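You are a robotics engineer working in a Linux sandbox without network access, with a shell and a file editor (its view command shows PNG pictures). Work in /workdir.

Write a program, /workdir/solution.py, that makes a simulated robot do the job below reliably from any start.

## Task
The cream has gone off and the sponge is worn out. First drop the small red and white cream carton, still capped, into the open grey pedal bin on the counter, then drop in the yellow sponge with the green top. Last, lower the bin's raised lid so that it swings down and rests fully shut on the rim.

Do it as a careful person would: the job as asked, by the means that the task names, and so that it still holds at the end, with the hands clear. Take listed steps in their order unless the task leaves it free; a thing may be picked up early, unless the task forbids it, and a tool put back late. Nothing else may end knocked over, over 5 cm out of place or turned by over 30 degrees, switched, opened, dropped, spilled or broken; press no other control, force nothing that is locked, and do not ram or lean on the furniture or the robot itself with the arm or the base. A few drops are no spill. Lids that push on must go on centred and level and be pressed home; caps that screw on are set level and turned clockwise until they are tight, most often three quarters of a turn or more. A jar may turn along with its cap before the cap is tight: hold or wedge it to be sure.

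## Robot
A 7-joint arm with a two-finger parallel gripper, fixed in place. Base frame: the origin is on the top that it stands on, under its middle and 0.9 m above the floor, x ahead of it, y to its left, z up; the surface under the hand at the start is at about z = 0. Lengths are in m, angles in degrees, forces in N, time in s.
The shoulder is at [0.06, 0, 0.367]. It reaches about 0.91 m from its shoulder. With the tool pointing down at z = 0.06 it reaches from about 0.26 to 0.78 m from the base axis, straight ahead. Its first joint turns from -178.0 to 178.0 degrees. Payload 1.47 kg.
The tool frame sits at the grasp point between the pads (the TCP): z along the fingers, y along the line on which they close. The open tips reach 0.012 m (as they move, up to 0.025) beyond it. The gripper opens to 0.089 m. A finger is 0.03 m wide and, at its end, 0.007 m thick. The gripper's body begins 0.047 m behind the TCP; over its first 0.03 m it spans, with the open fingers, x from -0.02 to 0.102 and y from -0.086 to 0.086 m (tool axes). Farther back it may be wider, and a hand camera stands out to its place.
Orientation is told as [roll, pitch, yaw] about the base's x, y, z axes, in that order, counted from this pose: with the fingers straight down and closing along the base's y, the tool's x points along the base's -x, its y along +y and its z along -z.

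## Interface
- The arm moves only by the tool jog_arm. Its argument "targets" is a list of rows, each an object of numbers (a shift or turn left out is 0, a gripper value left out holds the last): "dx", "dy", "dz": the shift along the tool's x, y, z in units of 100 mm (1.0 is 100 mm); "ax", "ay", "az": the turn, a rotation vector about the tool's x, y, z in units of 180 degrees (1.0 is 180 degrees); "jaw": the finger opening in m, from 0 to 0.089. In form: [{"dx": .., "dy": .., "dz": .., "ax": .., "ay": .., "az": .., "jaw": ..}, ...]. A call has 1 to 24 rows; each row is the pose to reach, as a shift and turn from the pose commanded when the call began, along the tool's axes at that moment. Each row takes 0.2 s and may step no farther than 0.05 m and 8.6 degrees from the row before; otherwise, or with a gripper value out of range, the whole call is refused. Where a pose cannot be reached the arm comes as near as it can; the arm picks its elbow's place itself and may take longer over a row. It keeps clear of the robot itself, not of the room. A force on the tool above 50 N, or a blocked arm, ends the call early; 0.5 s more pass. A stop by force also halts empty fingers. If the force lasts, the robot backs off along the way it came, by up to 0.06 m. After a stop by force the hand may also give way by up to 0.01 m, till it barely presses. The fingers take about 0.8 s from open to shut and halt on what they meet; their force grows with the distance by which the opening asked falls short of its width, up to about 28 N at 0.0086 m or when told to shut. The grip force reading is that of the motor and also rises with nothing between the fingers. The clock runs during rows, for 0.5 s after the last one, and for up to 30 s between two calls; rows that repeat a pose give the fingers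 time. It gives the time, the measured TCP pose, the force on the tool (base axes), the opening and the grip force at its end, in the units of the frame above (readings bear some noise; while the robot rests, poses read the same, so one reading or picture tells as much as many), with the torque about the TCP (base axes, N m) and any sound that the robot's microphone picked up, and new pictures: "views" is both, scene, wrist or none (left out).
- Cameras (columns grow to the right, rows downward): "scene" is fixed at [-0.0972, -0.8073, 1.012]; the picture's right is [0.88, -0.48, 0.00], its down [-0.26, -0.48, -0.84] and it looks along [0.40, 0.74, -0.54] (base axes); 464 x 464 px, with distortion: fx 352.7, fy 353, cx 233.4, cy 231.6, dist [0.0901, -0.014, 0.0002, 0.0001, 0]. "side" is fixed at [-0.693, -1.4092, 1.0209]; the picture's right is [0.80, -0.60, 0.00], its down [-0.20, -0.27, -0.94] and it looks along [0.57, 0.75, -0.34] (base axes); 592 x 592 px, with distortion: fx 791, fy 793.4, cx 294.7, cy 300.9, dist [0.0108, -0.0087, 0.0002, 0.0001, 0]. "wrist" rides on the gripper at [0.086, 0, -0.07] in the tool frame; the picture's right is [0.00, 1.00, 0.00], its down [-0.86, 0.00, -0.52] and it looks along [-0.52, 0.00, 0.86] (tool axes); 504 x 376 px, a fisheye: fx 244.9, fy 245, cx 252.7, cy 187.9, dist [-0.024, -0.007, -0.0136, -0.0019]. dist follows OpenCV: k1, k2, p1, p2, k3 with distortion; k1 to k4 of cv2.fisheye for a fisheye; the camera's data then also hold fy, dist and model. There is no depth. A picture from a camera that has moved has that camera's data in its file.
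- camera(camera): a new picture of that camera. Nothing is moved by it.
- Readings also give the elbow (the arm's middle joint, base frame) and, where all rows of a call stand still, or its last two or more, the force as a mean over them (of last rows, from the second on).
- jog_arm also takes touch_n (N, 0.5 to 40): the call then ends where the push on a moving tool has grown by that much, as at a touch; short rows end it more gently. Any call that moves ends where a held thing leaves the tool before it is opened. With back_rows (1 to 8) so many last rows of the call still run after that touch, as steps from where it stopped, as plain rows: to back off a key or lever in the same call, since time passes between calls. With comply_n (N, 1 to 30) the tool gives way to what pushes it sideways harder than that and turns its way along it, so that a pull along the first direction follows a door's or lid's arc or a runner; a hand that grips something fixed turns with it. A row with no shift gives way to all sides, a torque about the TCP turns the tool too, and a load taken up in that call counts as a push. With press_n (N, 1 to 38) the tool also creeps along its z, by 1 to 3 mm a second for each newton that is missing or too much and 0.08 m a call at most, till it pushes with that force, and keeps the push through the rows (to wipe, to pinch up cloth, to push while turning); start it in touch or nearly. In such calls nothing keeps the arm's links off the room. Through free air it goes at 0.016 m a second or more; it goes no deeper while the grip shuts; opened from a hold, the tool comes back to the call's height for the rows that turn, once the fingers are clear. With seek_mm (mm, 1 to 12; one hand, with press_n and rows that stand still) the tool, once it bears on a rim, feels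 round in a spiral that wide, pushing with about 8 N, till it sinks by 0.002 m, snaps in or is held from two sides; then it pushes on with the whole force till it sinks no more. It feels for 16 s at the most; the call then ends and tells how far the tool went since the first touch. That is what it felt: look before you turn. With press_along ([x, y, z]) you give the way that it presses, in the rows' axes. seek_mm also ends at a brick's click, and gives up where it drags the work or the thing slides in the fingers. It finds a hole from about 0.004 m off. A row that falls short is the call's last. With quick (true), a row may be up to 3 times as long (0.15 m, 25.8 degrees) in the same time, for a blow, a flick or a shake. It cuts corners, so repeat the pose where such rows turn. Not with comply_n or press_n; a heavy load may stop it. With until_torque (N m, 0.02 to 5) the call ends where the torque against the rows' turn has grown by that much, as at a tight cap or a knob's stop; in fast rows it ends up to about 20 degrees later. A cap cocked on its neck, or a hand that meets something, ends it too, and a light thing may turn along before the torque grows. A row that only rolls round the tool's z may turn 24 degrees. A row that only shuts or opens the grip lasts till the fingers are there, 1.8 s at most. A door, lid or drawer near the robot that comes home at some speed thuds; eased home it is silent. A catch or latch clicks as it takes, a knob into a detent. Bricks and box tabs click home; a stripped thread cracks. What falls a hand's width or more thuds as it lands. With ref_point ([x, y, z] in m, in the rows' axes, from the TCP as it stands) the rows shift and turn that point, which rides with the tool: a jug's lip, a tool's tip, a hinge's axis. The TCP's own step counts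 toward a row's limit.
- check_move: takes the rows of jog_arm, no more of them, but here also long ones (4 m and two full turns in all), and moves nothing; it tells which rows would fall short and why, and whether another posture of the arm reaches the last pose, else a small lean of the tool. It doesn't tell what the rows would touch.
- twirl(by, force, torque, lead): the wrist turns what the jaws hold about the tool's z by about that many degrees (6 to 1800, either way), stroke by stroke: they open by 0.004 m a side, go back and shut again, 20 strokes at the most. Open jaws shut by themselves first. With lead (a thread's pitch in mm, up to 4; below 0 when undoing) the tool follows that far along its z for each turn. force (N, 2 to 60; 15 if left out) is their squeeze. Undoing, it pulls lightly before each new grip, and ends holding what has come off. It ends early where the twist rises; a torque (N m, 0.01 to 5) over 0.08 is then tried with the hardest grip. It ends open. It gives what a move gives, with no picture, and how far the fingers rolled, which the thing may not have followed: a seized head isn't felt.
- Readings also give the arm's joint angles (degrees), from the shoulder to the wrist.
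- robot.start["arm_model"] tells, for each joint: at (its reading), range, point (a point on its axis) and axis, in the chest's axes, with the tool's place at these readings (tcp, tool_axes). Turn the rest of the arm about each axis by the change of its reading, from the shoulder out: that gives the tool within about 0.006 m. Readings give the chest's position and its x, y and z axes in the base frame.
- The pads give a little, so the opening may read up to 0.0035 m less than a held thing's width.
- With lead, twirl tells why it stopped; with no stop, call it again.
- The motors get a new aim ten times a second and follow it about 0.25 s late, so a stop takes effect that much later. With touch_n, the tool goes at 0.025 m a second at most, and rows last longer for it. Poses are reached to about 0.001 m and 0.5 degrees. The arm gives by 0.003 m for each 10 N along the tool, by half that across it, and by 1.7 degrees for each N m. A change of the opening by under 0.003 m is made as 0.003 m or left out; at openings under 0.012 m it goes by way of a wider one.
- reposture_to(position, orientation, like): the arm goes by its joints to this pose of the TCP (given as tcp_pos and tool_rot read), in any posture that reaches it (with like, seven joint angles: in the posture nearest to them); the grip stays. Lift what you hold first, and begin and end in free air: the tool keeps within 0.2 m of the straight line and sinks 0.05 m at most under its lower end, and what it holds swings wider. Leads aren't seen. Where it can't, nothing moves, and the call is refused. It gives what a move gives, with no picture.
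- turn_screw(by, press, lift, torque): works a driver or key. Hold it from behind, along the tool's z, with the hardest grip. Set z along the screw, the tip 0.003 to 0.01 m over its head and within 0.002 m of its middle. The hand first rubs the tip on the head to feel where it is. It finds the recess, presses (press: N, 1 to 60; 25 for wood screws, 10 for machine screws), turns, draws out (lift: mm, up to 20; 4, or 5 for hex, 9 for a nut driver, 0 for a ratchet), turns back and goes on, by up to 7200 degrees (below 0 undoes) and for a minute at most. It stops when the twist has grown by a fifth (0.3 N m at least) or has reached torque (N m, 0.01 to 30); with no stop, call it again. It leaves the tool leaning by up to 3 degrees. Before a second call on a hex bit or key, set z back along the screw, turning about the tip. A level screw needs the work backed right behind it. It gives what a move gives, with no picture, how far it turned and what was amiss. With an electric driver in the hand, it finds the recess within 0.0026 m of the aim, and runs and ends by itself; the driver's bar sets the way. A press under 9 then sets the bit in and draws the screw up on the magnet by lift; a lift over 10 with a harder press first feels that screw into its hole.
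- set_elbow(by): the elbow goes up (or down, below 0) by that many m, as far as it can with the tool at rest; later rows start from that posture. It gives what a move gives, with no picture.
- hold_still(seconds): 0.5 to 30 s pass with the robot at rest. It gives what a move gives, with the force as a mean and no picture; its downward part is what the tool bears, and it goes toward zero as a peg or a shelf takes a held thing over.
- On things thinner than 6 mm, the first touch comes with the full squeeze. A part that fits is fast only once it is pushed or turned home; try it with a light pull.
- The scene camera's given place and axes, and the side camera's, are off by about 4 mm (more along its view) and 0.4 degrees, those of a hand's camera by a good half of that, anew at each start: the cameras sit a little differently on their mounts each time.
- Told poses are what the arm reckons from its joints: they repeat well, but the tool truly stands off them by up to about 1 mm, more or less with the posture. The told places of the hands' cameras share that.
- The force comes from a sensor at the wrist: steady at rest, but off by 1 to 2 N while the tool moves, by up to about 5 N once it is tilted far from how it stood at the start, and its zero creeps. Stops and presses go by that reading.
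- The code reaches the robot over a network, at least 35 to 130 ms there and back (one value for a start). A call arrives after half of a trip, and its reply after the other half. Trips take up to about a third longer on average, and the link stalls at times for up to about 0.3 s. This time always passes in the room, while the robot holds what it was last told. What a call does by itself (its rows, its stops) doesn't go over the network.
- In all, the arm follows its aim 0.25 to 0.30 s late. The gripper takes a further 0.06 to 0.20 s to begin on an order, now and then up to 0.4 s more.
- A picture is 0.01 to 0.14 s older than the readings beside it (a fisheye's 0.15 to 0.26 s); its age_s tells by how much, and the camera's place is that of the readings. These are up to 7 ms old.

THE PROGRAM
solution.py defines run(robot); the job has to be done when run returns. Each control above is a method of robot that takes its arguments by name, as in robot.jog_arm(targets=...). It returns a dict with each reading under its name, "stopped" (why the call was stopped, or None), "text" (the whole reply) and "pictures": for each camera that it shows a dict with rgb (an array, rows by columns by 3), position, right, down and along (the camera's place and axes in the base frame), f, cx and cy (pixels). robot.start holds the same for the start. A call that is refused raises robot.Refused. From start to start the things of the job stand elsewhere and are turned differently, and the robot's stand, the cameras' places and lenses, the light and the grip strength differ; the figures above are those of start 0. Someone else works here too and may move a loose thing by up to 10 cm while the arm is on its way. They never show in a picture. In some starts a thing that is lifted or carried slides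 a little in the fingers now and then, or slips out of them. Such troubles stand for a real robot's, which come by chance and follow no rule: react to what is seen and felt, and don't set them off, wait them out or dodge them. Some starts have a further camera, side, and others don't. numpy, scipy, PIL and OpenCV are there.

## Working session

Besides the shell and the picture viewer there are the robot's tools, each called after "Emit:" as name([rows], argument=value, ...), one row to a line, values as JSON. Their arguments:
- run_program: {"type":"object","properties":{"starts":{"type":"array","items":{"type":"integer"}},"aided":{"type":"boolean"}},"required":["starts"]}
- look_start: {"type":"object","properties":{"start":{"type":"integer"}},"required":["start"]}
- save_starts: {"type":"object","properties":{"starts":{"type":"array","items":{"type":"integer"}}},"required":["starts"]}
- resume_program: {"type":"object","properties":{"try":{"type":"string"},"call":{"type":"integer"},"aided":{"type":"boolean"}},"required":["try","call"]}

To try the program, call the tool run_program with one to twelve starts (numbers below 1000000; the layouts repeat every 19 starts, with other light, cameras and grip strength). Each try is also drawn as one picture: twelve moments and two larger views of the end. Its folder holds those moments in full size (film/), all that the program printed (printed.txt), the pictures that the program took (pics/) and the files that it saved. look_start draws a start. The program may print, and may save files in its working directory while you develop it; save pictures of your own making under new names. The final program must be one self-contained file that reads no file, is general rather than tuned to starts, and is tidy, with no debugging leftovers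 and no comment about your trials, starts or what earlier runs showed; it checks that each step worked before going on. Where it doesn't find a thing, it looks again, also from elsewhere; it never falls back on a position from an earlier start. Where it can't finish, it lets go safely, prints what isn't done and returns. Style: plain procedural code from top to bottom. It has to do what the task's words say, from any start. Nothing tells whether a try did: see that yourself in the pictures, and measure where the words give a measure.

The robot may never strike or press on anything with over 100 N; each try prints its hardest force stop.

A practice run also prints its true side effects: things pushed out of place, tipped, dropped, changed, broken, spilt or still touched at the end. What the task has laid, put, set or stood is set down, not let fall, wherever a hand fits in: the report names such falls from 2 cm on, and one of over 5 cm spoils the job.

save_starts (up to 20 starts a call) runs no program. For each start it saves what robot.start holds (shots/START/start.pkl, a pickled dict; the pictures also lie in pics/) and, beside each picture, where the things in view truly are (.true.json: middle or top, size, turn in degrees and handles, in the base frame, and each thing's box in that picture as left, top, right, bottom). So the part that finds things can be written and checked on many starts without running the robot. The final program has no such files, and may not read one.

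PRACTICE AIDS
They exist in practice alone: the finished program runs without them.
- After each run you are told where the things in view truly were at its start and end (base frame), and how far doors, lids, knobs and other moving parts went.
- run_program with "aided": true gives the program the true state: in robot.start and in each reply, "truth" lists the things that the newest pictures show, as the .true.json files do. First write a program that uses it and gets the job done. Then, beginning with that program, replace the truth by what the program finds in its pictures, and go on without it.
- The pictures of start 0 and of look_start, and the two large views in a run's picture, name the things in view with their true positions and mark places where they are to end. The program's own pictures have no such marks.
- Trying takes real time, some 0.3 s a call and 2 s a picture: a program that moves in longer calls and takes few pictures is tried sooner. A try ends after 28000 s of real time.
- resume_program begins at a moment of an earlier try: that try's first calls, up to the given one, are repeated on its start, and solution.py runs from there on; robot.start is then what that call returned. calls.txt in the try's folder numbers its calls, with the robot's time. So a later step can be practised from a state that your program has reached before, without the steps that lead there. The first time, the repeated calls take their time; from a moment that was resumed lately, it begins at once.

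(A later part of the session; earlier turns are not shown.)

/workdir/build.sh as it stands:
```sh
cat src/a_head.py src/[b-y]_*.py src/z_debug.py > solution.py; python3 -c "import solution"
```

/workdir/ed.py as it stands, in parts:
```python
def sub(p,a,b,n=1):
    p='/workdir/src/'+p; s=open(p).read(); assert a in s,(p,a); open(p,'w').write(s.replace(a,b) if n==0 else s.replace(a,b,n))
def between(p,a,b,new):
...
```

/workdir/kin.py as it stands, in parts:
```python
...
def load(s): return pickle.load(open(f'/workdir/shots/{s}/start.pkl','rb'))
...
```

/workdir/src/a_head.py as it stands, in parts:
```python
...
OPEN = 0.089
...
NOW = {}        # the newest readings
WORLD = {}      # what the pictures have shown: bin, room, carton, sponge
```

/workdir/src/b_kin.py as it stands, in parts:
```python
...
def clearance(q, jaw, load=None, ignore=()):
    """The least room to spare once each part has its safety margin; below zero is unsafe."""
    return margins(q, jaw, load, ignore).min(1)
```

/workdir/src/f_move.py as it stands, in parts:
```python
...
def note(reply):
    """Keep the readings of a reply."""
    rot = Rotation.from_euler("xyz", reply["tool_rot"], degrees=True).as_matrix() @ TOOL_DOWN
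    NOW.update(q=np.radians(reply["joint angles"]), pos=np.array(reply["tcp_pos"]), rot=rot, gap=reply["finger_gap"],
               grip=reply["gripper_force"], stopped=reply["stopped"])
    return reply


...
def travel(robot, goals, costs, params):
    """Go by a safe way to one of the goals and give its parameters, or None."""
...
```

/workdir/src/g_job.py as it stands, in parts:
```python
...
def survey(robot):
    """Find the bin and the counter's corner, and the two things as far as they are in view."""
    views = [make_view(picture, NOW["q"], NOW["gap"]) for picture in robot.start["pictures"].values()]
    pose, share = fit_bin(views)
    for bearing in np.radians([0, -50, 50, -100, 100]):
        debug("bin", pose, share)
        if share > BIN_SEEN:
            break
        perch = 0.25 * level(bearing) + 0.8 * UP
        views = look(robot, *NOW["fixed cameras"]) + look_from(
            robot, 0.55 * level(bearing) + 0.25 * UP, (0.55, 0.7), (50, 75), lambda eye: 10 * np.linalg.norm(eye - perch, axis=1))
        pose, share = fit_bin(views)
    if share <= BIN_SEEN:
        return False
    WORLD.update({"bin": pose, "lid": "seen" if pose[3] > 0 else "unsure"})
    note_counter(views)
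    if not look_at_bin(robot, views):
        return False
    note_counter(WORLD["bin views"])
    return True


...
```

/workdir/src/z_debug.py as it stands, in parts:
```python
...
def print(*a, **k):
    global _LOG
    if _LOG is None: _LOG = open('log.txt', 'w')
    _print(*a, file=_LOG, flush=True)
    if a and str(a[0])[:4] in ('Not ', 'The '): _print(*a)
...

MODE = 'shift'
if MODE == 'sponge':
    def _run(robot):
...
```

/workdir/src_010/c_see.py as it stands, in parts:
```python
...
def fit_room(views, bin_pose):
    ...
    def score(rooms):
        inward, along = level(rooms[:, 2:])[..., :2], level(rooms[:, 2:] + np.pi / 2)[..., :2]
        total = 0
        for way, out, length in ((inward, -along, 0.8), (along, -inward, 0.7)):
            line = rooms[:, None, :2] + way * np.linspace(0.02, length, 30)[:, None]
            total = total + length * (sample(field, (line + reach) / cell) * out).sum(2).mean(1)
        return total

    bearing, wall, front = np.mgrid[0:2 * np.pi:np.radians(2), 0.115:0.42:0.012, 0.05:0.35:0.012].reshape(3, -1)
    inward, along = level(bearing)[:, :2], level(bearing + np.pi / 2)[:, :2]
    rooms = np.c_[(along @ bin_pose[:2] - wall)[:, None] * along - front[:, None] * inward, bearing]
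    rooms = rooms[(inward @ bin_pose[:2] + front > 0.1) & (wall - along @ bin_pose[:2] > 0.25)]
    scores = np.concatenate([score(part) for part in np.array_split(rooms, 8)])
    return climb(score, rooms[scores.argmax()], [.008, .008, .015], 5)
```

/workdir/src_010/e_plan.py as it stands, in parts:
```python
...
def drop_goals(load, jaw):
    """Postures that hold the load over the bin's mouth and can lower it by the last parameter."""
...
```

```bash
cd /workdir && python3 - <<'EOF'
import sys; sys.path.insert(0,'/workdir')
from ed import *
sub('g_job.py','''    WORLD.update({"bin": pose, "lid": "seen" if pose[3] > 0 else "unsure"})
''','''    WORLD.update({"bin": pose, "lid": "unsure"})
    if pose[3] > 0 and clearance(NOW["q"], OPEN)[0] < 0:
        WORLD["lid"] = "seen"
''')
sub('c_see.py','0.05:0.35:0.012','0.10:0.35:0.012')
sub('z_debug.py',"MODE = 'shift'\n","MODE = 'paths'\n")
open('/workdir/src/z_debug.py','a').write('''
if MODE == 'paths':
    _drop = drop; _n = [0]; _bhm = bin_has_moved; _push_goals = push_goals; _done = set()
    def drop(robot):
        _n[0] += 1
        if _n[0] == 1:
            travel(robot, *drop_goals(NOW["load"], NOW["gap"])); print('FORCED SET DOWN'); return False
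        return _drop(robot)
    def bin_has_moved(robot):
        if NOW['load'] is not None and len(NOW['load']) > 4 and 'sp' not in _done:
            _done.add('sp'); print('FORCED DROP OVER BIN')
            note(robot.jog_arm(targets=[{'jaw': 0.089}] * 3)); note(robot.jog_arm(targets=[{'jaw': NOW['jaw']}] * 3)); return True
        return _bhm(robot)
    def push_goals():
        q, c, p = _push_goals()
        if 'push' not in _done: _done.add('push'); print('FORCED PINCH'); c = c + 20
        return q, c, p
''')
EOF
sh build.sh
```

```text
(no output)
```

Emit:
run_program(starts=[207,68,69,70,71,72,75,215], aided=true)

```text
start 207: the program ran to its end; ended at 211 s after 87 calls; force stops 0; side effects: none; picture: runs/017_start207/film.png
truly, at the start (base frame, m): heavy cream carton middle [0.049, 0.255, 0.067], turned 68.0 degrees; pedal bin middle [0.188, 0.492, 0.173], turned 26.0 degrees; sponge middle [0.323, 0.179, 0.016]; pedal bin lid middle [0.123, 0.625, 0.474], turned to 94.0 degrees (shut 0.0, open 94.0)
truly, at the end (base frame, m): pedal bin middle [0.186, 0.494, 0.173], turned 26.0 degrees; pedal bin lid middle [0.187, 0.493, 0.363], turned to -0.0 degrees (shut 0.0, open 94.0)
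truly, parts that move: pedal bin lid turns from 0 (shut) to 94 (open) degrees: 94 at the start, -0 to 94 on the way, -0 at the end; pedal turns from 0 (shut) to 6 (open) degrees: -0 at the start, -0 to -0 on the way, -0 at the end; dish cupboard drawer slides from 0 (shut) to 465 (open) mm: -0 at the start, -0 to -0 on the way, -0 at the end; slow cooker dial turns from 0 (shut) to 180 (open) degrees: 0 at the start, 0 to 0 on the way, 0 at the end; dial turns from 0 (shut) to 355 (open) degrees: 0 at the start, 0 to 0 on the way, 0 at the end
The carton and the sponge are in the bin and its lid is shut.

start 68: the program ran to its end; ended at 208 s after 85 calls; force stops 0; side effects: none; picture: runs/017_start68/film.png
truly, at the start (base frame, m): heavy cream carton middle [0.088, 0.506, 0.067], turned 137.0 degrees; pedal bin middle [0.398, 0.622, 0.173], turned -135.0 degrees; sponge middle [0.429, 0.374, 0.016]; pedal bin lid middle [0.502, 0.516, 0.474], turned to 94.0 degrees (shut 0.0, open 94.0)
truly, at the end (base frame, m): pedal bin middle [0.398, 0.622, 0.173], turned -135.0 degrees; pedal bin lid middle [0.397, 0.622, 0.363], turned to -0.0 degrees (shut 0.0, open 94.0)
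truly, parts that move: pedal bin lid turns from 0 (shut) to 94 (open) degrees: 94 at the start, -0 to 94 on the way, -0 at the end; pedal turns from 0 (shut) to 6 (open) degrees: -0 at the start, -0 to -0 on the way, -0 at the end; dial turns from 0 (shut) to 355 (open) degrees: 0 at the start, 0 to 0 on the way, 0 at the end; dish cupboard drawer slides from 0 (shut) to 465 (open) mm: -0 at the start, -0 to -0 on the way, -0 at the end
The carton and the sponge are in the bin and its lid is shut.

start 69: the program ran to its end; ended at 225 s after 88 calls; force stops 0; side effects: none; picture: runs/017_start69/film.png
truly, at the start (base frame, m): heavy cream carton middle [0.345, -0.323, 0.067], turned 90.0 degrees; pedal bin middle [0.224, -0.717, 0.173], turned 61.0 degrees; sponge middle [0.031, -0.406, 0.016]; pedal bin lid middle [0.095, -0.645, 0.474], turned to 94.0 degrees (shut 0.0, open 94.0)
truly, at the end (base frame, m): pedal bin middle [0.224, -0.717, 0.173], turned 61.0 degrees; pedal bin lid middle [0.225, -0.717, 0.363], turned to -0.0 degrees (shut 0.0, open 94.0); lid middle [0.612, -0.405, 0.357], turned -82.0 degrees; lid middle [0.6, -0.346, 0.357], turned -82.0 degrees
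truly, parts that move: pedal bin lid turns from 0 (shut) to 94 (open) degrees: 94 at the start, -0 to 94 on the way, -0 at the end; dial turns from 0 (shut) to 355 (open) degrees: 0 at the start, 0 to 0 on the way, 0 at the end; pedal turns from 0 (shut) to 6 (open) degrees: -0 at the start, -0 to -0 on the way, -0 at the end; clear jar wire bail turns from 0 (shut) to 104 (open) degrees: 104 at the start, 104 to 104 on the way, 104 at the end
The carton and the sponge are in the bin and its lid is shut.

start 70: the program ran to its end; ended at 244 s after 98 calls; force stops 0; side effects: none; picture: runs/017_start70/film.png
truly, at the start (base frame, m): heavy cream carton middle [0.165, -0.197, 0.067], turned -97.0 degrees; pedal bin middle [0.228, -0.529, 0.173], turned 91.0 degrees; sponge middle [0.009, -0.273, 0.016]; pedal bin lid middle [0.08, -0.533, 0.474], turned to 94.0 degrees (shut 0.0, open 94.0); lid middle [0.6, -0.246, 0.357], turned -82.0 degrees; cinnamon jar middle [0.6, -0.246, 0.312], turned -82.0 degrees
truly, at the end (base frame, m): pedal bin middle [0.228, -0.529, 0.173], turned 91.0 degrees; pedal bin lid middle [0.229, -0.529, 0.363], turned to -0.0 degrees (shut 0.0, open 94.0); lid middle [0.612, -0.305, 0.357], turned -82.0 degrees
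truly, parts that move: pedal bin lid turns from 0 (shut) to 94 (open) degrees: 94 at the start, -0 to 94 on the way, -0 at the end; dial turns from 0 (shut) to 355 (open) degrees: 0 at the start, 0 to 0 on the way, 0 at the end; pedal turns from 0 (shut) to 6 (open) degrees: -0 at the start, -0 to -0 on the way, -0 at the end; dish cupboard drawer slides from 0 (shut) to 465 (open) mm: -0 at the start, -0 to -0 on the way, -0 at the end; slow cooker dial turns from 0 (shut) to 180 (open) degrees: 0 at the start, 0 to 0 on the way, 0 at the end; clear jar wire bail turns from 0 (shut) to 104 (open) degrees: 104 at the start, 104 to 104 on the way, 104 at the end
The carton and the sponge are in the bin and its lid is shut.

start 71: the program ran to its end; ended at 228 s after 89 calls; force stops 0; side effects: none; picture: runs/017_start71/film.png
truly, at the start (base frame, m): heavy cream carton middle [0.327, -0.317, 0.067], turned 161.0 degrees; pedal bin middle [0.226, -0.536, 0.173], turned 170.0 degrees; sponge middle [0.098, -0.275, 0.016]; pedal bin lid middle [0.2, -0.682, 0.474], turned to 94.0 degrees (shut 0.0, open 94.0); lid middle [0.6, -0.196, 0.357], turned -82.0 degrees; cinnamon jar middle [0.6, -0.196, 0.312], turned -82.0 degrees; lid middle [0.612, -0.255, 0.357], turned -82.0 degrees
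truly, at the end (base frame, m): pedal bin middle [0.227, -0.537, 0.173], turned 170.0 degrees; pedal bin lid middle [0.227, -0.536, 0.363], turned to -0.0 degrees (shut 0.0, open 94.0); lid middle [0.612, -0.255, 0.357], turned -82.0 degrees; lid middle [0.6, -0.196, 0.357], turned -82.0 degrees; nutmeg jar middle [0.612, -0.255, 0.312], turned -82.0 degrees; dial middle [0.626, -0.324, 0.31], turned to 0.0 degrees (shut 0.0, open 355.0); cinnamon jar middle [0.6, -0.196, 0.312], turned -82.0 degrees; kitchen timer middle [0.626, -0.324, 0.279], turned -80.0 degrees; black spice shelf middle [0.611, -0.237, 0.23], turned -78.0 degrees
truly, parts that move: pedal bin lid turns from 0 (shut) to 94 (open) degrees: 94 at the start, -0 to 94 on the way, -0 at the end; dial turns from 0 (shut) to 355 (open) degrees: 0 at the start, 0 to 0 on the way, 0 at the end; pedal turns from 0 (shut) to 6 (open) degrees: -0 at the start, -0 to -0 on the way, -0 at the end; kitchen scale tare button slides from 0 (shut) to 2 (open) mm: -0 at the start, -0 to -0 on the way, -0 at the end
The carton and the sponge are in the bin and its lid is shut.

start 72: the program ran to its end; ended at 193 s after 78 calls; force stops 0; side effects: none; picture: runs/017_start72/film.png
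truly, at the start (base frame, m): heavy cream carton middle [0.23, -0.27, 0.067], turned -139.0 degrees; pedal bin middle [0.201, -0.678, 0.173], turned 85.0 degrees; sponge middle [-0.006, -0.319, 0.016]; pedal bin lid middle [0.054, -0.666, 0.474], turned to 94.0 degrees (shut 0.0, open 94.0); lid middle [0.6, -0.296, 0.357], turned -82.0 degrees
truly, at the end (base frame, m): pedal bin middle [0.201, -0.678, 0.173], turned 85.0 degrees; pedal bin lid middle [0.202, -0.678, 0.363], turned to -0.0 degrees (shut 0.0, open 94.0)
truly, parts that move: pedal bin lid turns from 0 (shut) to 94 (open) degrees: 94 at the start, -0 to 94 on the way, -0 at the end; dial turns from 0 (shut) to 355 (open) degrees: 0 at the start, 0 to 0 on the way, 0 at the end; slow cooker dial turns from 0 (shut) to 180 (open) degrees: 0 at the start, 0 to 0 on the way, 0 at the end; dish cupboard drawer slides from 0 (shut) to 465 (open) mm: -0 at the start, -0 to -0 on the way, -0 at the end; pedal turns from 0 (shut) to 6 (open) degrees: -0 at the start, -0 to -0 on the way, -0 at the end
The carton and the sponge are in the bin and its lid is shut.

start 75: the program ran to its end; ended at 196 s after 83 calls; force stops 0; side effects: none; picture: runs/017_start75/film.png
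truly, at the start (base frame, m): heavy cream carton middle [0.182, -0.413, 0.067], turned -178.0 degrees; pedal bin middle [0.133, -0.656, 0.173], turned -94.0 degrees; sponge middle [0.052, -0.288, 0.016]; pedal bin lid middle [0.281, -0.666, 0.474], turned to 94.0 degrees (shut 0.0, open 94.0); lid middle [0.6, -0.246, 0.357], turned -82.0 degrees; cinnamon jar middle [0.6, -0.246, 0.312], turned -82.0 degrees; lid middle [0.612, -0.305, 0.357], turned -82.0 degrees
truly, at the end (base frame, m): pedal bin middle [0.133, -0.656, 0.173], turned -94.0 degrees; pedal bin lid middle [0.132, -0.656, 0.363], turned to -0.0 degrees (shut 0.0, open 94.0)
truly, parts that move: pedal bin lid turns from 0 (shut) to 94 (open) degrees: 94 at the start, -0 to 94 on the way, -0 at the end; dish cupboard drawer slides from 0 (shut) to 465 (open) mm: -0 at the start, -0 to -0 on the way, -0 at the end; pedal turns from 0 (shut) to 6 (open) degrees: -0 at the start, -0 to -0 on the way, -0 at the end; dial turns from 0 (shut) to 355 (open) degrees: 0 at the start, 0 to 0 on the way, 0 at the end
The carton and the sponge are in the bin and its lid is shut.

start 215: the program ran to its end; ended at 257 s after 106 calls; force stops 0; side effects: none; picture: runs/017_start215/film.png
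truly, at the start (base frame, m): heavy cream carton middle [0.247, -0.213, 0.067], turned -148.0 degrees; pedal bin middle [0.25, -0.5, 0.173], turned 90.0 degrees; sponge middle [0.067, -0.586, 0.016]; pedal bin lid middle [0.102, -0.5, 0.474], turned to 94.0 degrees (shut 0.0, open 94.0); lid middle [0.6, -0.196, 0.357], turned -82.0 degrees; cinnamon jar middle [0.6, -0.196, 0.312], turned -82.0 degrees; lid middle [0.612, -0.255, 0.357], turned -82.0 degrees
truly, at the end (base frame, m): pedal bin middle [0.251, -0.501, 0.173], turned 89.0 degrees; pedal bin lid middle [0.252, -0.501, 0.363], turned to -0.0 degrees (shut 0.0, open 94.0); lid middle [0.612, -0.255, 0.357], turned -82.0 degrees; lid middle [0.6, -0.196, 0.357], turned -82.0 degrees; dial middle [0.626, -0.324, 0.31], turned to 0.0 degrees (shut 0.0, open 355.0); kitchen timer middle [0.626, -0.324, 0.279], turned -80.0 degrees; black spice shelf middle [0.611, -0.237, 0.23], turned -78.0 degrees
truly, parts that move: pedal bin lid turns from 0 (shut) to 94 (open) degrees: 94 at the start, -0 to 94 on the way, -0 at the end; dial turns from 0 (shut) to 355 (open) degrees: 0 at the start, 0 to 0 on the way, 0 at the end; pedal turns from 0 (shut) to 6 (open) degrees: -0 at the start, -0 to -0 on the way, -0 at the end; slow cooker dial turns from 0 (shut) to 180 (open) degrees: 0 at the start, 0 to 0 on the way, 0 at the end
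The carton and the sponge are in the bin and its lid is shut.
```

```bash
cd /workdir; for s in 207 68 69 70 71 72 75 215; do echo "== $s"; grep "FORCED\|# costs\|stopped\|SWIVEL\|DRIFT\|REFUSED\|thud" runs/014_start$s/log.txt | cut -c1-200 ; grep -m2 "# bin" runs/014_start$s/log.txt; done
```

```text
== 207
== 68
== 69
== 70
== 71
== 72
== 75
== 215grep: runs/014_start207/log.txt: No such file or directory
grep: runs/014_start207/log.txt: No such file or directory
grep: runs/014_start68/log.txt: No such file or directory
grep: runs/014_start68/log.txt: No such file or directory
grep: runs/014_start69/log.txt: No such file or directory
grep: runs/014_start69/log.txt: No such file or directory
grep: runs/014_start70/log.txt: No such file or directory
grep: runs/014_start70/log.txt: No such file or directory
grep: runs/014_start71/log.txt: No such file or directory
grep: runs/014_start71/log.txt: No such file or directory
grep: runs/014_start72/log.txt: No such file or directory
grep: runs/014_start72/log.txt: No such file or directory
grep: runs/014_start75/log.txt: No such file or directory
grep: runs/014_start75/log.txt: No such file or directory
grep: runs/014_start215/log.txt: No such file or directory
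grep: runs/014_start215/log.txt: No such file or directory
```

```bash
cd /workdir && for s in 207 68 69 70 71 72 75 215; do echo "== $s"; grep "FORCED\|# costs\|stopped\|SWIVEL\|DRIFT\|REFUSED\|thud" runs/017_start$s/log.txt | sed 's/F \[.*gap/gap/; s/the commanded pose.*//' | cut -c1-170 ; grep -m2 "# bin" runs/017_start$s/log.txt; done; python3 - <<'EOF'
import pickle,glob,numpy as np
for d in sorted(glob.glob('/workdir/runs/017*/views.pkl')):
    T=pickle.load(open(d,'rb'))[1][-1][4]; b=np.array(T['pedal bin']['centre'])
    print(d[14:27],[(k[-6:],round(float(np.hypot(*(np.array(T[k]['centre'])-b)[:2])),3),T[k]['centre'][2]) for k in ('heavy cream carton','sponge')])
EOF
```

```text
== 207
FORCED SET DOWN
17 jog t59/157 [0.057 0.264 0.098] gap 0.0543/27 rows 4 drift 2 cl 0.021 stopped in row 4: the force on the tool changed by as much as was aske
36 jog t100/253 [0.177 0.475 0.326] gap 0.0888/0 rows 3 drift 0 cl 0.031  heard: thud
FORCED DROP OVER BIN
50 jog t132/340 [0.181 0.486 0.436] gap 0.0888/0 rows 3 drift 0 cl 0.020  heard: thud
FORCED PINCH
   # costs [np.float64(21.544899931665356), np.float64(1.3759582973913986)]  
83 jog t207/523 [0.247 0.365 0.375] gap 0.0888/0 rows 3 drift 0 cl 0.017  heard: thud
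   # bin [0.175 0.496 0.548 1.641] 0.5 err [-13.   4.] -84.6
   # bin [0.179 0.493 2.006 1.641] [0.67 0.82] err [-9.  1.] -1.0
== 68
FORCED SET DOWN
14 jog t52/133 [0.089 0.506 0.098] gap 0.0543/20 rows 4 drift 2 cl 0.060 stopped in row 4: the force on the tool changed by as much as was aske
32 jog t91/226 [0.38  0.603 0.352] gap 0.0888/0 rows 3 drift 0 cl 0.029  heard: thud
FORCED DROP OVER BIN
51 jog t129/326 [0.392 0.616 0.441] gap 0.0888/0 rows 3 drift 0 cl 0.040  heard: thud
FORCED PINCH
   # costs [np.float64(19.800745829851923), np.float64(99.0)]  
81 jog t204/502 [0.522 0.456 0.602] gap 0.0000/17 rows 10 drift 4 cl 0.030  heard: thud
   # bin [0.397 0.617 5.485 1.641] 0.66 err [-1. -5.] -0.7
   # bin [0.396 0.618 5.496 1.641] [0.71 0.8 ] err [-2. -4.] -0.1
== 69
11 reposture_to REFUSED it found no way there; nothing moved [  6.  17. -72. 101.  -9.  37. -17.]
12 reposture_to REFUSED it found no way there; nothing moved [ 17.   9. -83. 102.  -2.  50. -17.]
13 reposture_to REFUSED it found no way there; nothing moved [ 26.   2. -84. 103. -29.  49. -32.]
14 reposture_to REFUSED it found no way there; nothing moved [ 18.   8. -86.  99.  -7.  56. -18.]
FORCED SET DOWN
16 jog t55/167 [ 0.342 -0.322  0.094] gap 0.0550/28 rows 4 drift 7 cl 0.050 stopped in row 4: the force on the tool changed by as much as was aske
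34 jog t89/250 [ 0.228 -0.689  0.435] gap 0.0889/0 rows 3 drift 0 cl 0.033  heard: thud
FORCED DROP OVER BIN
50 jog t127/354 [ 0.23  -0.695  0.444] gap 0.0885/0 rows 3 drift 0 cl 0.009  heard: thud
FORCED PINCH
   # costs [np.float64(19.743079937304397), np.float64(99.0)]  
84 jog t217/575 [ 0.035 -0.605  0.593] gap 0.0000/22 rows 7 drift 6 cl 0.030  heard: thud
   # bin [ 0.22  -0.722  2.569  1.641] 0.54 err [-4. -5.] -3.8
   # bin [ 0.22  -0.718  2.658  1.641] [0.64 0.72] err [-4. -1.] 1.3
== 70
FORCED SET DOWN
16 jog t51/163 [ 0.171 -0.196  0.099] gap 0.0544/27 rows 4 drift 3 cl 0.036 stopped in row 4: the force on the tool changed by as much as was aske
34 jog t89/251 [ 0.234 -0.518  0.325] gap 0.0887/0 rows 3 drift 0 cl 0.025  heard: thud
FORCED DROP OVER BIN
52 jog t127/350 [ 0.232 -0.52   0.44 ] gap 0.0887/0 rows 3 drift 0 cl 0.040  heard: thud
FORCED PINCH
   # costs [np.float64(19.829002567472724), np.float64(1.351275820260375)]  
   # costs [np.float64(-0.23231616232950614), np.float64(1.1990941967622022)]  
92 jog t235/593 [ 0.014 -0.522  0.597] gap 0.0000/21 rows 10 drift 0 cl 0.030  heard: thud
   # bin [ 0.23  -0.525  3.167  1.641] 0.72 err [2. 4.] 0.5
   # bin [ 0.23  -0.527  3.172  1.641] [0.68 0.67] err [2. 2.] 0.8
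== 71
FORCED SET DOWN
36 jog t99/268 [ 0.23  -0.53   0.332] gap 0.0888/0 rows 3 drift 0 cl 0.030  heard: thud
FORCED DROP OVER BIN
52 jog t135/361 [ 0.223 -0.531  0.438] gap 0.0883/0 rows 3 drift 0 cl 0.052  heard: thud
FORCED PINCH
   # costs [np.float64(21.73311259959314), np.float64(1.6004584478048929)]  
85 jog t223/576 [ 0.252 -0.398  0.372] gap 0.0888/0 rows 3 drift 0 cl 0.014  heard: thud
   # bin [ 0.227 -0.535  4.567  1.641] 0.61 err [1. 1.] 1.7
   # bin [ 0.226 -0.534  4.544  1.641] [0.69 0.79] err [0. 2.] 0.4
== 72
8 jog t38/119 [ 0.235 -0.262  0.163] gap 0.0381/2 rows 5 drift 5 cl 0.046 stopped in row 5: the held thing left the tool; 
FORCED SET DOWN
25 jog t79/219 [ 0.205 -0.66   0.343] gap 0.0887/0 rows 3 drift 0 cl 0.031  heard: thud
FORCED DROP OVER BIN
43 jog t117/311 [ 0.205 -0.672  0.446] gap 0.0887/0 rows 3 drift 0 cl 0.048  heard: thud
FORCED PINCH
   # costs [np.float64(19.859115826233726), np.float64(99.0)]  
73 jog t185/459 [ 0.179 -0.648  0.585] gap 0.0000/22 rows 23 drift 3 cl 0.048  heard: thud
   # bin [ 0.203 -0.68   3.064  1.641] 0.7 err [ 2. -2.] 0.5
   # bin [ 0.201 -0.678  3.064  1.641] [0.8 0.9] err [-0. -0.] 0.5
== 75
FORCED SET DOWN
30 reposture_to REFUSED it found no way there; nothing moved [-53.  34. -52.  58.  27.  82.  20.]
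35 jog t92/246 [ 0.13  -0.652  0.354] gap 0.0887/0 rows 3 drift 0 cl 0.030  heard: thud
FORCED DROP OVER BIN
49 jog t124/336 [ 0.13  -0.661  0.44 ] gap 0.0887/0 rows 3 drift 0 cl 0.035  heard: thud
FORCED PINCH
   # costs [np.float64(19.98393782153045), np.float64(99.0)]  
79 jog t190/486 [ 0.34  -0.622  0.565] gap 0.0000/23 rows 7 drift 11 cl 0.028  heard: thud
   # bin [ 0.147 -0.65  -0.045  1.641] 0.62 err [14.  6.] 1.4
   # bin [ 0.132 -0.663  6.208  1.641] [0.67 0.83] err [-1. -7.] -0.3
== 215
FORCED SET DOWN
16 jog t54/167 [ 0.244 -0.21   0.138] gap 0.0536/27 rows 4 drift 1 cl 0.055 stopped in row 2: the force on the tool changed by as much as was aske
28 rep t81/230 [ 0.282 -0.256  0.3  ] gap 0.0200/2 dev 6 cl 0.032 the held thing left the tool; 
46 jog t121/361 [ 0.255 -0.504  0.283] gap 0.0888/0 rows 3 drift 0 cl 0.016  heard: thud, thud
FORCED DROP OVER BIN
67 jog t164/488 [ 0.243 -0.507  0.45 ] gap 0.0883/0 rows 3 drift 0 cl 0.065  heard: thud
FORCED PINCH
   # costs [np.float64(19.75835236000475), np.float64(0.7853578126954526)]  
102 jog t251/663 [ 0.396 -0.504  0.37 ] gap 0.0888/0 rows 3 drift 0 cl 0.017  heard: thud
   # bin [ 0.25  -0.502  3.101  1.641] 0.56 err [ 0. -2.] -2.4
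   # bin [ 0.248 -0.505  3.142  1.641] [0.67 0.82] err [-2. -5.] 0.0
017_start207/ [('carton', 0.057, 0.089), ('sponge', 0.034, 0.073)]
017_start215/ [('carton', 0.048, 0.052), ('sponge', 0.073, 0.057)]
017_start68/v [('carton', 0.059, 0.09), ('sponge', 0.066, 0.061)]
017_start69/v [('carton', 0.029, 0.091), ('sponge', 0.075, 0.072)]
017_start70/v [('carton', 0.013, 0.091), ('sponge', 0.074, 0.04)]
017_start71/v [('carton', 0.009, 0.091), ('sponge', 0.07, 0.057)]
017_start72/v [('carton', 0.021, 0.091), ('sponge', 0.057, 0.042)]
017_start75/v [('carton', 0.052, 0.083), ('sponge', 0.062, 0.04)]
```

```bash
cd /workdir; cat build.sh; wc -l src/*; cat src/z_debug.py; cat src/g_job.py
```

```text
cat src/a_head.py src/[b-y]_*.py src/z_debug.py > solution.py; python3 -c "import solution"
   68 src/a_head.py
  187 src/b_kin.py
  260 src/c_see.py
  127 src/d_things.py
  332 src/e_plan.py
   89 src/f_move.py
  277 src/g_job.py
  125 src/z_debug.py
 1465 total


# ---- debug harness (development builds only)
import os, pickle, signal, sys, threading, time, traceback
np.set_printoptions(precision=3, suppress=True, linewidth=200)
_LOG = None
_print = print
def print(*a, **k):
    global _LOG
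    if _LOG is None: _LOG = open('log.txt', 'w')
    _print(*a, file=_LOG, flush=True)
    if a and str(a[0])[:4] in ('Not ', 'The '): _print(*a)
_T = {}; _VIEWS = []; _t0 = time.time()
def _wrap(a): return (a + np.pi) % (2 * np.pi) - np.pi
def debug(what, value=None, extra=None):
    o = ''
    if what == 'bin' and 'pedal bin' in _T:
        b = _T['pedal bin']; o = 'err %s %.1f' % (((value[:2] - b['centre'][:2]) * 1000).round(), np.degrees(_wrap(value[2] - np.radians(b['yaw'] + 90))))
    if what in SIZE:
        t = _T.get({'carton': 'heavy cream carton'}.get(what, what))
        if value and t: o = 'err %s' % ((value[0][2] - t['centre']) * 1000).round()
        if value and t: o += ' yaw %s' % t.get('yaw', '')
        value = ['%.2f %.2f %s yaw %.0f up %s' % (r[0], r[1], r[2], np.degrees(np.arctan2(r[3][1, 0], r[3][0, 0])), r[3][2].round()) for r in value]
    print('   #', what, value, '' if extra is None else np.round(extra, 2), o, flush=True)
def debug_look(robot): look(robot, 'wrist')
_make_view = make_view
def make_view(picture, q, jaw, load=None):
    _VIEWS.append((picture, q, jaw, load, dict(_T), dict(WORLD)))
    return _make_view(picture, q, jaw, load)
class _Logged:
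    def __init__(s, r): s.r = r; s.start = r.start; s.Refused = r.Refused; s.n = 0
    def __getattr__(s, name):
        def call(**k):
            s.n += 1
            if time.time() - _t0 > 1400: raise KeyboardInterrupt
            pred = None
            try: r = getattr(s.r, name)(**k)
            except s.r.Refused as e:
                print(s.n, name, 'REFUSED', e, np.round(k.get('like', 0)), flush=True); raise
            for t in r.get('truth') or []:
                if isinstance(t, dict): _T[t['name']] = t
            if 'joint angles' in r:
                q = np.radians(r['joint angles']); ex = ''
                if name == 'reposture_to': 
                    sh = 1000 * np.linalg.norm(np.subtract(*robot_balls(np.radians([k['like'], r['joint angles']]), OPEN)[0]), axis=1).max()
                    ex = 'dev %.0f' % sh + (' SWIVEL %s -> %s' % (np.round(k['like']), np.round(r['joint angles'])) if sh > 25 else '')
                if name == 'jog_arm':
                    p, R = tool_pose(q); ex = 'rows %d drift %.0f' % (len(k['targets']), 1000 * np.linalg.norm(np.subtract(*robot_balls(np.array([solve(p, R, NOW['q'])[0][0], q]), OPEN)[0]), axis=1).max())
                    if int(ex.split()[-1]) > 25: ex += ' DRIFT %s -> %s' % (np.degrees(NOW['q']).round(), np.round(r['joint angles']))
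                snd = [l for l in r['text'].split('\n') if 'joints allow' not in l and l.split(':')[0] not in ('time_s','tcp_pos','tool_rot','ft_force','wrist_torque','finger_gap','gripper_force','joint angles','elbow','chest position','chest axes') and 'joints allow' not in l and 'mean' not in l and 'truth' not in l]
                print(s.n, name[:3], 't%.0f/%.0f' % (r['time_s'], time.time() - _t0), np.round(r['tcp_pos'], 3), 'F', np.round(r['ft_force']).astype(int), 'gap %.4f/%.0f' % (r['finger_gap'], r['gripper_force']), ex,
                      'cl %.3f' % clearance(q, r['finger_gap'], None, [*SIZE, 'counter'])[0], (r['stopped'] or '')[:70], *[x[:70] for x in snd if x != r['stopped'] and 'allow' not in x], flush=True)
            elif name == 'camera': print(s.n, 'cam', k['camera'], 'pic', len(_VIEWS), _T.get('pedal bin lid', {}).get('now', ''), flush=True)
            return r
        return call
_run = run
def run(robot):
    timer = threading.Timer(1500, lambda: os._exit(3)); timer.daemon = True; timer.start()
    for t in robot.start.get('truth') or []:
        if isinstance(t, dict): _T[t['name']] = t
    try: _run(_Logged(robot))
    except BaseException: traceback.print_exc(file=sys.stdout)
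    pickle.dump((robot.start.get('arm_model'), _VIEWS), open('views.pkl', 'wb'))
    timer.cancel()

MODE = 'paths'
if MODE == 'sponge':
    def _run(robot):
        load_arm(robot.start); note(robot.start); WORLD.clear()
        NOW.update({"load": None, "jaw": OPEN, "fixed cameras": [c for c in robot.start["pictures"] if c != "wrist"]})
        ARM["eye"] = (np.array(robot.start["pictures"]["wrist"]["position"]) - NOW["pos"]) @ NOW["rot"]
        print('The result', survey(robot) and throw_away(robot, "sponge"))

if MODE == 'drop':
    _joint_move = joint_move; _dropped = set()
    def joint_move(robot, q):
        key = None if NOW['load'] is None else len(NOW['load'])
        if key is None or key in _dropped: return _joint_move(robot, q)
        _dropped.add(key)
        fine = NOW['q'] + np.linspace(0, 1, 30)[:, None] * (q - NOW['q'])
        z = link_frames(fine)[1][:, 7, 2]
        _joint_move(robot, fine[min(np.argmax(np.r_[z, 9] > 0.33), 29)])
        p, R = NOW['pos'], NOW['rot']
        glide(robot, [(p, turn([0.25, 0.25, 0]) @ R)])
        print('FORCED DROP', NOW['pos'])
        note(robot.jog_arm(targets=[{'jaw': 0.089}] * 3)); glide(robot, [(p, R)]); note(robot.jog_arm(targets=[{'jaw': NOW['jaw']}] * 3))
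        return False

if MODE == 'shift':
    _pick = pick; _shifted = set()
    def pick(robot, name):
        rng = np.random.default_rng(int(abs(robot.start['tcp_pos'][0] * 1e4 + robot.start['joint angles'][0] * 10)) + len(_shifted))
        if name not in _shifted:
            _shifted.add(name)
            for _ in range(30):
                m = WORLD[name][0] + 0.1 * level(np.array(rng.uniform(0, 7)))
                if room_distance(m[None], [name])[0] > 0.07 and np.hypot(*m[:2]) > 0.26 and in_room(m[None])[0][0] > 0.06: break
            print('FAKE SHIFT', name, m - WORLD[name][0])
            WORLD[name] = (m, yawed(np.array(rng.uniform(-.4, .4))) @ WORLD[name][1])
        ok = _pick(robot, name)
        if ok and name == 'carton' and 'bin' not in _shifted and rng.uniform() < 0.6:
            _shifted.add('bin')
            for _ in range(30):
                d = 0.08 * level(np.array(rng.uniform(0, 7)))
                if in_room((np.r_[WORLD['bin'][:2], 0] + d)[None])[1][0] > 0.15: break
            print('FAKE SHIFT bin', d, 'back', d @ level(WORLD['bin'][2]))
            WORLD['bin'] = WORLD['bin'] + [*d[:2], 0, 0]
        return ok

if MODE == 'paths':
    _drop = drop; _n = [0]; _bhm = bin_has_moved; _push_goals = push_goals; _done = set()
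    def drop(robot):
        _n[0] += 1
        if _n[0] == 1:
            travel(robot, *drop_goals(NOW["load"], NOW["gap"])); print('FORCED SET DOWN'); return False
        return _drop(robot)
    def bin_has_moved(robot):
        if NOW['load'] is not None and len(NOW['load']) > 4 and 'sp' not in _done:
            _done.add('sp'); print('FORCED DROP OVER BIN')
            note(robot.jog_arm(targets=[{'jaw': 0.089}] * 3)); note(robot.jog_arm(targets=[{'jaw': NOW['jaw']}] * 3)); return True
        return _bhm(robot)
    def push_goals():
        q, c, p = _push_goals()
        if 'push' not in _done: _done.add('push'); print('FORCED PINCH'); c = c + 20
        return q, c, p
# ---------------------------------------------------------------- finding things

def look_from(robot, target, distances, heights, dislike):
    travel(robot, *view_goals(np.array(target), distances, heights, dislike))
    return look(robot, "wrist")


def look_at_bin(robot, others=()):
    """Fit the bin and its lid anew from close by, trying other sides if need be; False if it doesn't show."""
    pose, tried = WORLD["bin"], []
    middle = np.array([*pose[:2], 0.37])

    def dislike(eye):
        way = unit(eye - middle)
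        again = sum(np.maximum(0.25 - np.linalg.norm(eye - place, axis=1), 0) for place in tried)
        return (1.5 * np.maximum(way @ level(pose[2]), 0) + 3 * np.maximum(way[:, 2] - 0.8, 0) + 10 * again
                + 4 * np.abs(np.linalg.norm(eye - middle, axis=1) - 0.42))

    for attempt in range(4):
        views = look_from(robot, middle, (0.33, 0.6), (30, 75), dislike)
        tried.append(views[0]["position"])
        views += look(robot, *NOW["fixed cameras"]) if attempt else others
        near = None if attempt else pose if "bin views" in WORLD and pose[3] > 0 else pose[:2]
        found, share = fit_bin(views, near)
        debug("bin", found, [share, bin_share(views[:1], found)])
        if share > BIN_SEEN:
            WORLD.update({"bin": found, "lid": "seen", "bin views": views})
            return True
    return False


def bin_has_moved(robot):
    """Whether new pictures show the bin or its lid elsewhere than they were last seen."""
    views, before = look(robot, "wrist", "scene"), WORLD["bin"]
    found, share = fit_bin(views, before)
    debug("bin", found, [share, bin_share(views, before)])
    tabs = [hinge + TAB_END * axes[:, 0] for hinge, axes in (lid_frame(before), lid_frame(found))]
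    apart = np.linalg.norm(found[:2] - before[:2]) > 0.018 or np.linalg.norm(tabs[1] - tabs[0]) > 0.05
    if apart and share > max(BIN_SEEN, bin_share(views, before) + 0.15):
        WORLD["bin"] = found
        return True
    return False


def locate(views, name, least, near=None, lies=None):
    """Note where the thing is if the pictures show it; its axes are kept as like the former ones as its shape allows."""
    results = fit_thing(views, name, near, lies or LIES[name])
    debug(name, results[:2], least)
    if not results or results[0][0] < 0.15 or results[0][1] < least:
        return False
    middle, axes = results[0][2:]
    if name in WORLD:
        step = np.pi / 2 if name == "carton" and abs(axes[2, 2]) > 0.5 else np.pi
        options = yawed(np.arange(0, 6, step)) @ axes
        axes = options[(options * WORLD[name][1]).sum((1, 2)).argmax()]
    WORLD[name] = (middle, axes)
    return True


def survey(robot):
    """Find the bin and the counter's corner, and the two things as far as they are in view."""
    views = [make_view(picture, NOW["q"], NOW["gap"]) for picture in robot.start["pictures"].values()]
    pose, share = fit_bin(views)
    for bearing in np.radians([0, -50, 50, -100, 100]):
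        debug("bin", pose, share)
        if share > BIN_SEEN:
            break
        perch = 0.25 * level(bearing) + 0.8 * UP
        views = look(robot, *NOW["fixed cameras"]) + look_from(
            robot, 0.55 * level(bearing) + 0.25 * UP, (0.55, 0.7), (50, 75), lambda eye: 10 * np.linalg.norm(eye - perch, axis=1))
        pose, share = fit_bin(views)
    if share <= BIN_SEEN:
        return False
    WORLD.update({"bin": pose, "lid": "unsure"})
    if pose[3] > 0 and clearance(NOW["q"], OPEN)[0] < 0:
        WORLD["lid"] = "seen"
    note_counter(views)
    if not look_at_bin(robot, views):
        return False
    note_counter(WORLD["bin views"])
    return True


def note_counter(views):
    WORLD["room"] = fit_room(views, WORLD["bin"])[0]
    debug("room", WORLD["room"])
    for name in SIZE:
        locate(views, name, 0.2, lies=[0])


def look_over(robot, place):
    """A picture of a spot on the counter from above, past the bin."""
    spot = place * [1, 1, 0]

    def dislike(eye):
        hidden = behind_body(spot + 0.02 * UP, eye, WORLD["bin"]) | behind_lid(spot, eye, WORLD["bin"])
        return 2.0 * hidden + 3 * np.linalg.norm((eye - spot)[:, :2], axis=1)

    return look_from(robot, spot, (0.42, 0.75), (45, 88), dislike)


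def find(robot, name, last):
    """Look for the thing, from here and then from over the counter, beginning where it was last."""
    if locate(look(robot, "wrist", *NOW["fixed cameras"]), name, 0.55):
        return True
    x, y, bearing = WORLD["room"]
    spots = np.array([[inward, along, 0] for inward in (0.15, 0.5) for along in (0.12, 0.45, 0.8)])
    spots = spots @ yawed(bearing).T + [x, y, 0]
    spots = spots[np.linalg.norm(spots, axis=1) > 0.2]
    spots = spots[np.linalg.norm((spots - last)[:, :2], axis=1).argsort()]
    return any(locate(look_over(robot, spot), name, 0.55) for spot in [last, *spots])


# ---------------------------------------------------------------- the job

def pick(robot, name):
    """One try at taking the thing up; True if it is lifted. A thing that isn't where it was is forgotten."""
    params, place = travel(robot, *grasp_goals(name)), WORLD[name][0]
    if not locate(look_over(robot, place) if params is None else look(robot, "wrist"), name, 0.35, place):
        WORLD["last"] = WORLD.pop(name)[0]
        return False
    if params is None:
        return False
    pos, rot = (part[0] for part in grasp_pose(name, params))
    above, close = pos - hover(name) * rot[:, 2], pos - 0.07 * rot[:, 2]
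    spare = along_line(NOW["q"], [(place, rot) for place in (close, pos, pos + LIFT * UP)], OPEN, None, [name, "counter"])[0]
    shift, twist = np.linalg.norm(above - NOW["pos"]), Rotation.from_matrix(rot @ NOW["rot"].T).magnitude()
    if shift > 0.04 or twist > 0.4 or (spare[0] < 0 and (shift > 0.006 or twist > 0.1)):
        return False
    if glide(robot, [(close, rot)]) and glide(robot, [(pos, rot)], touch_n=8):
        middle, axes = WORLD[name]
        set_jaw(robot, SPONGE_SQUEEZE * SIZE[name][np.abs(rot[:, 1] @ axes).argmax()] if name == "sponge" else 0)
        if NOW["gap"] > NOW["jaw"] + EMPTY / 2:
            del WORLD[name]
            NOW["load"] = load_balls(name, (middle - pos) @ rot, rot.T @ axes)
            glide(robot, [(pos + LIFT * UP, rot)], step=0.015)
            WORLD["taken from"] = NOW["q"], pos[2]
            return True
        let_go(robot)
    glide(robot, [(above, rot)])
    return False


def drop(robot):
    """Carry the load into the bin's mouth and let it fall; True once the fingers have come back empty."""
    for _ in range(4):
        if slipped(robot) or WORLD["bin"][3] == 0:
            break
        params = travel(robot, *drop_goals(NOW["load"], NOW["gap"]))
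        if slipped(robot) or bin_has_moved(robot) or params is None:
            continue
        pos, rot = NOW["pos"], NOW["rot"]
        if glide(robot, [(pos - params[0, 5] * UP, rot)], touch_n=10) or slipped(robot):
            set_jaw(robot, OPEN)
            glide(robot, [(pos, rot)], step=0.03)
            debug_look(robot)
            set_jaw(robot, 0)
            if slipped(robot):
                NOW["load"] = None
                return True
        glide(robot, [(pos, rot)])
    return False


def set_down(robot):
    """Put the load back where it was taken from, or on what lies below if there is no way back."""
    posture, height = WORLD["taken from"]
    travel(robot, posture[None], np.zeros(1), np.zeros(1))
    pos, rot = NOW["pos"], NOW["rot"]
    if not slipped(robot):
        glide(robot, [(pos * [1, 1, 0] + height * UP, rot)], touch_n=5)
    let_go(robot)
    glide(robot, [(NOW["pos"] - 0.06 * rot[:, 2], rot)])


def throw_away(robot, name):
    """Get the thing into the bin, taking it up again whenever it has been moved or has slipped."""
    fell_in = False
    for _ in range(12):
        if WORLD["bin"][3] == 0:
            swing_lid(robot, LID_OPEN - 0.02, tab_goals(np.linspace(0, LID_OPEN, 6)))
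            look_at_bin(robot)
            continue
        if name not in WORLD and not find(robot, name, WORLD.get("last", np.array([*WORLD["bin"][:2], 0]))):
            return fell_in
        if NOW["gap"] < OPEN - 0.005:
            set_jaw(robot, OPEN)
        if not pick(robot, name):
            continue
        if drop(robot):
            return True
        if slipped(robot):
            fell_in = np.linalg.norm(NOW["pos"][:2] - WORLD["bin"][:2]) < 0.2 and NOW["pos"][2] > BIN_HEIGHT
            let_go(robot)
        else:
            set_down(robot)
        WORLD["last"] = NOW["pos"]
    return False


def swing_lid(robot, end, goals):
    """One try at taking the lid by its tab and leading it to that angle."""
    set_jaw(robot, OPEN)
    params = travel(robot, *goals)
    if params is None:
        return
    views = look(robot, "wrist")
    pose = climb(lambda p: bin_match(views + WORLD["bin views"], p, 1.5)[0], WORLD["bin"], [.006, .006, .04, 0])[0]
    pose = climb(lambda p: bin_match(views, p, 1.5, 40)[0] - ((p - pose)[:, :2] ** 2).sum(1) / 0.01 ** 2, pose, [.003, .003, 0, 0])[0]
    debug("bin", pose, bin_share(views, pose))
    if bin_share(views, pose) < 0.25:
        return
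    WORLD["bin"] = pose
    poses = [(pos[0], rot[0]) for pos, rot in tab_poses(params, np.linspace(pose[3], end, 13))]
    pos, rot = poses[0]
    if np.linalg.norm(pos - 0.06 * rot[:, 2] - NOW["pos"]) > 0.025:
        return
    if glide(robot, [(pos - 0.04 * rot[:, 2], rot)]) and glide(robot, poses[:1], touch_n=3):
        debug_look(robot)
        set_jaw(robot, 0.05)
        if NOW["gap"] > 0.064 and not glide(robot, poses[1:], step=0.012) and NOW["gap"] < 0.064 and end > pose[3]:
            # The tab has slid out of the pinch and lies on the fingers, which can still lift it.
            reached = np.argmin([np.linalg.norm(place - NOW["pos"]) for place, _ in poses[:-1]])
            glide(robot, poses[reached + 1:], touch_n=6)
        debug_look(robot)
        set_jaw(robot, OPEN)
    glide(robot, [(NOW["pos"] - 0.06 * NOW["rot"][:, 2], NOW["rot"])])
    WORLD.update({"bin": np.array([*pose[:3], end]), "lid": "swung", "lid touched": True})


def push_lid(robot, goals):
    """One try at swinging the lid past its balance with the fingertips; the hand then goes back the way it came."""
    set_jaw(robot, 0)
    params = travel(robot, *goals)
    if bin_has_moved(robot) or params is None:
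        return
    start = NOW["pos"], NOW["rot"]
    poses = [(pos[0], rot[0]) for pos, rot in push_poses(params, np.radians(np.arange(0, 43, 7)))]
    if glide(robot, poses[:1], touch_n=3) and glide(robot, poses[1:], step=0.01):
        glide(robot, poses[::-2], step=0.03)
    glide(robot, [start], step=0.03)
    WORLD.update({"lid": "swung", "lid touched": True})


def shut_lid(robot):
    """Nudge the lid over, or lead it down by its tab where there is no room behind it, till it is seen to be shut."""
    handicap = 1.0
    for attempt in range(6):
        seen = look_at_bin(robot, look(robot, "scene"))
        if seen and WORLD["bin"][3] == 0:
            return True
        if seen and attempt < 5:
            pushes, pinches = push_goals(), tab_goals(np.linspace(WORLD["bin"][3], 0, 6))
            debug("costs", [pushes[1].min(initial=99), pinches[1].min(initial=99)])
            if pushes[1].min(initial=99) < pinches[1].min(initial=99) + handicap:
                push_lid(robot, pushes)
                handicap -= 2
            else:
                swing_lid(robot, 0.05, pinches)
                handicap += 2
    return False


def run(robot):
    load_arm(robot.start)
    note(robot.start)
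    WORLD.clear()
    NOW.update({"load": None, "jaw": OPEN, "fixed cameras": [camera for camera in robot.start["pictures"] if camera != "wrist"]})
    ARM["eye"] = (np.array(robot.start["pictures"]["wrist"]["position"]) - NOW["pos"]) @ NOW["rot"]
    left = ["drop the carton into the bin", "drop the sponge into the bin", "shut the lid"]
    if survey(robot) and throw_away(robot, "carton"):
        left.pop(0)
        if throw_away(robot, "sponge"):
            left.pop(0)
            if shut_lid(robot):
                left.pop(0)
    print("Not done: " + ", ".join(left) if left else "The carton and the sponge are in the bin and its lid is shut.")
```

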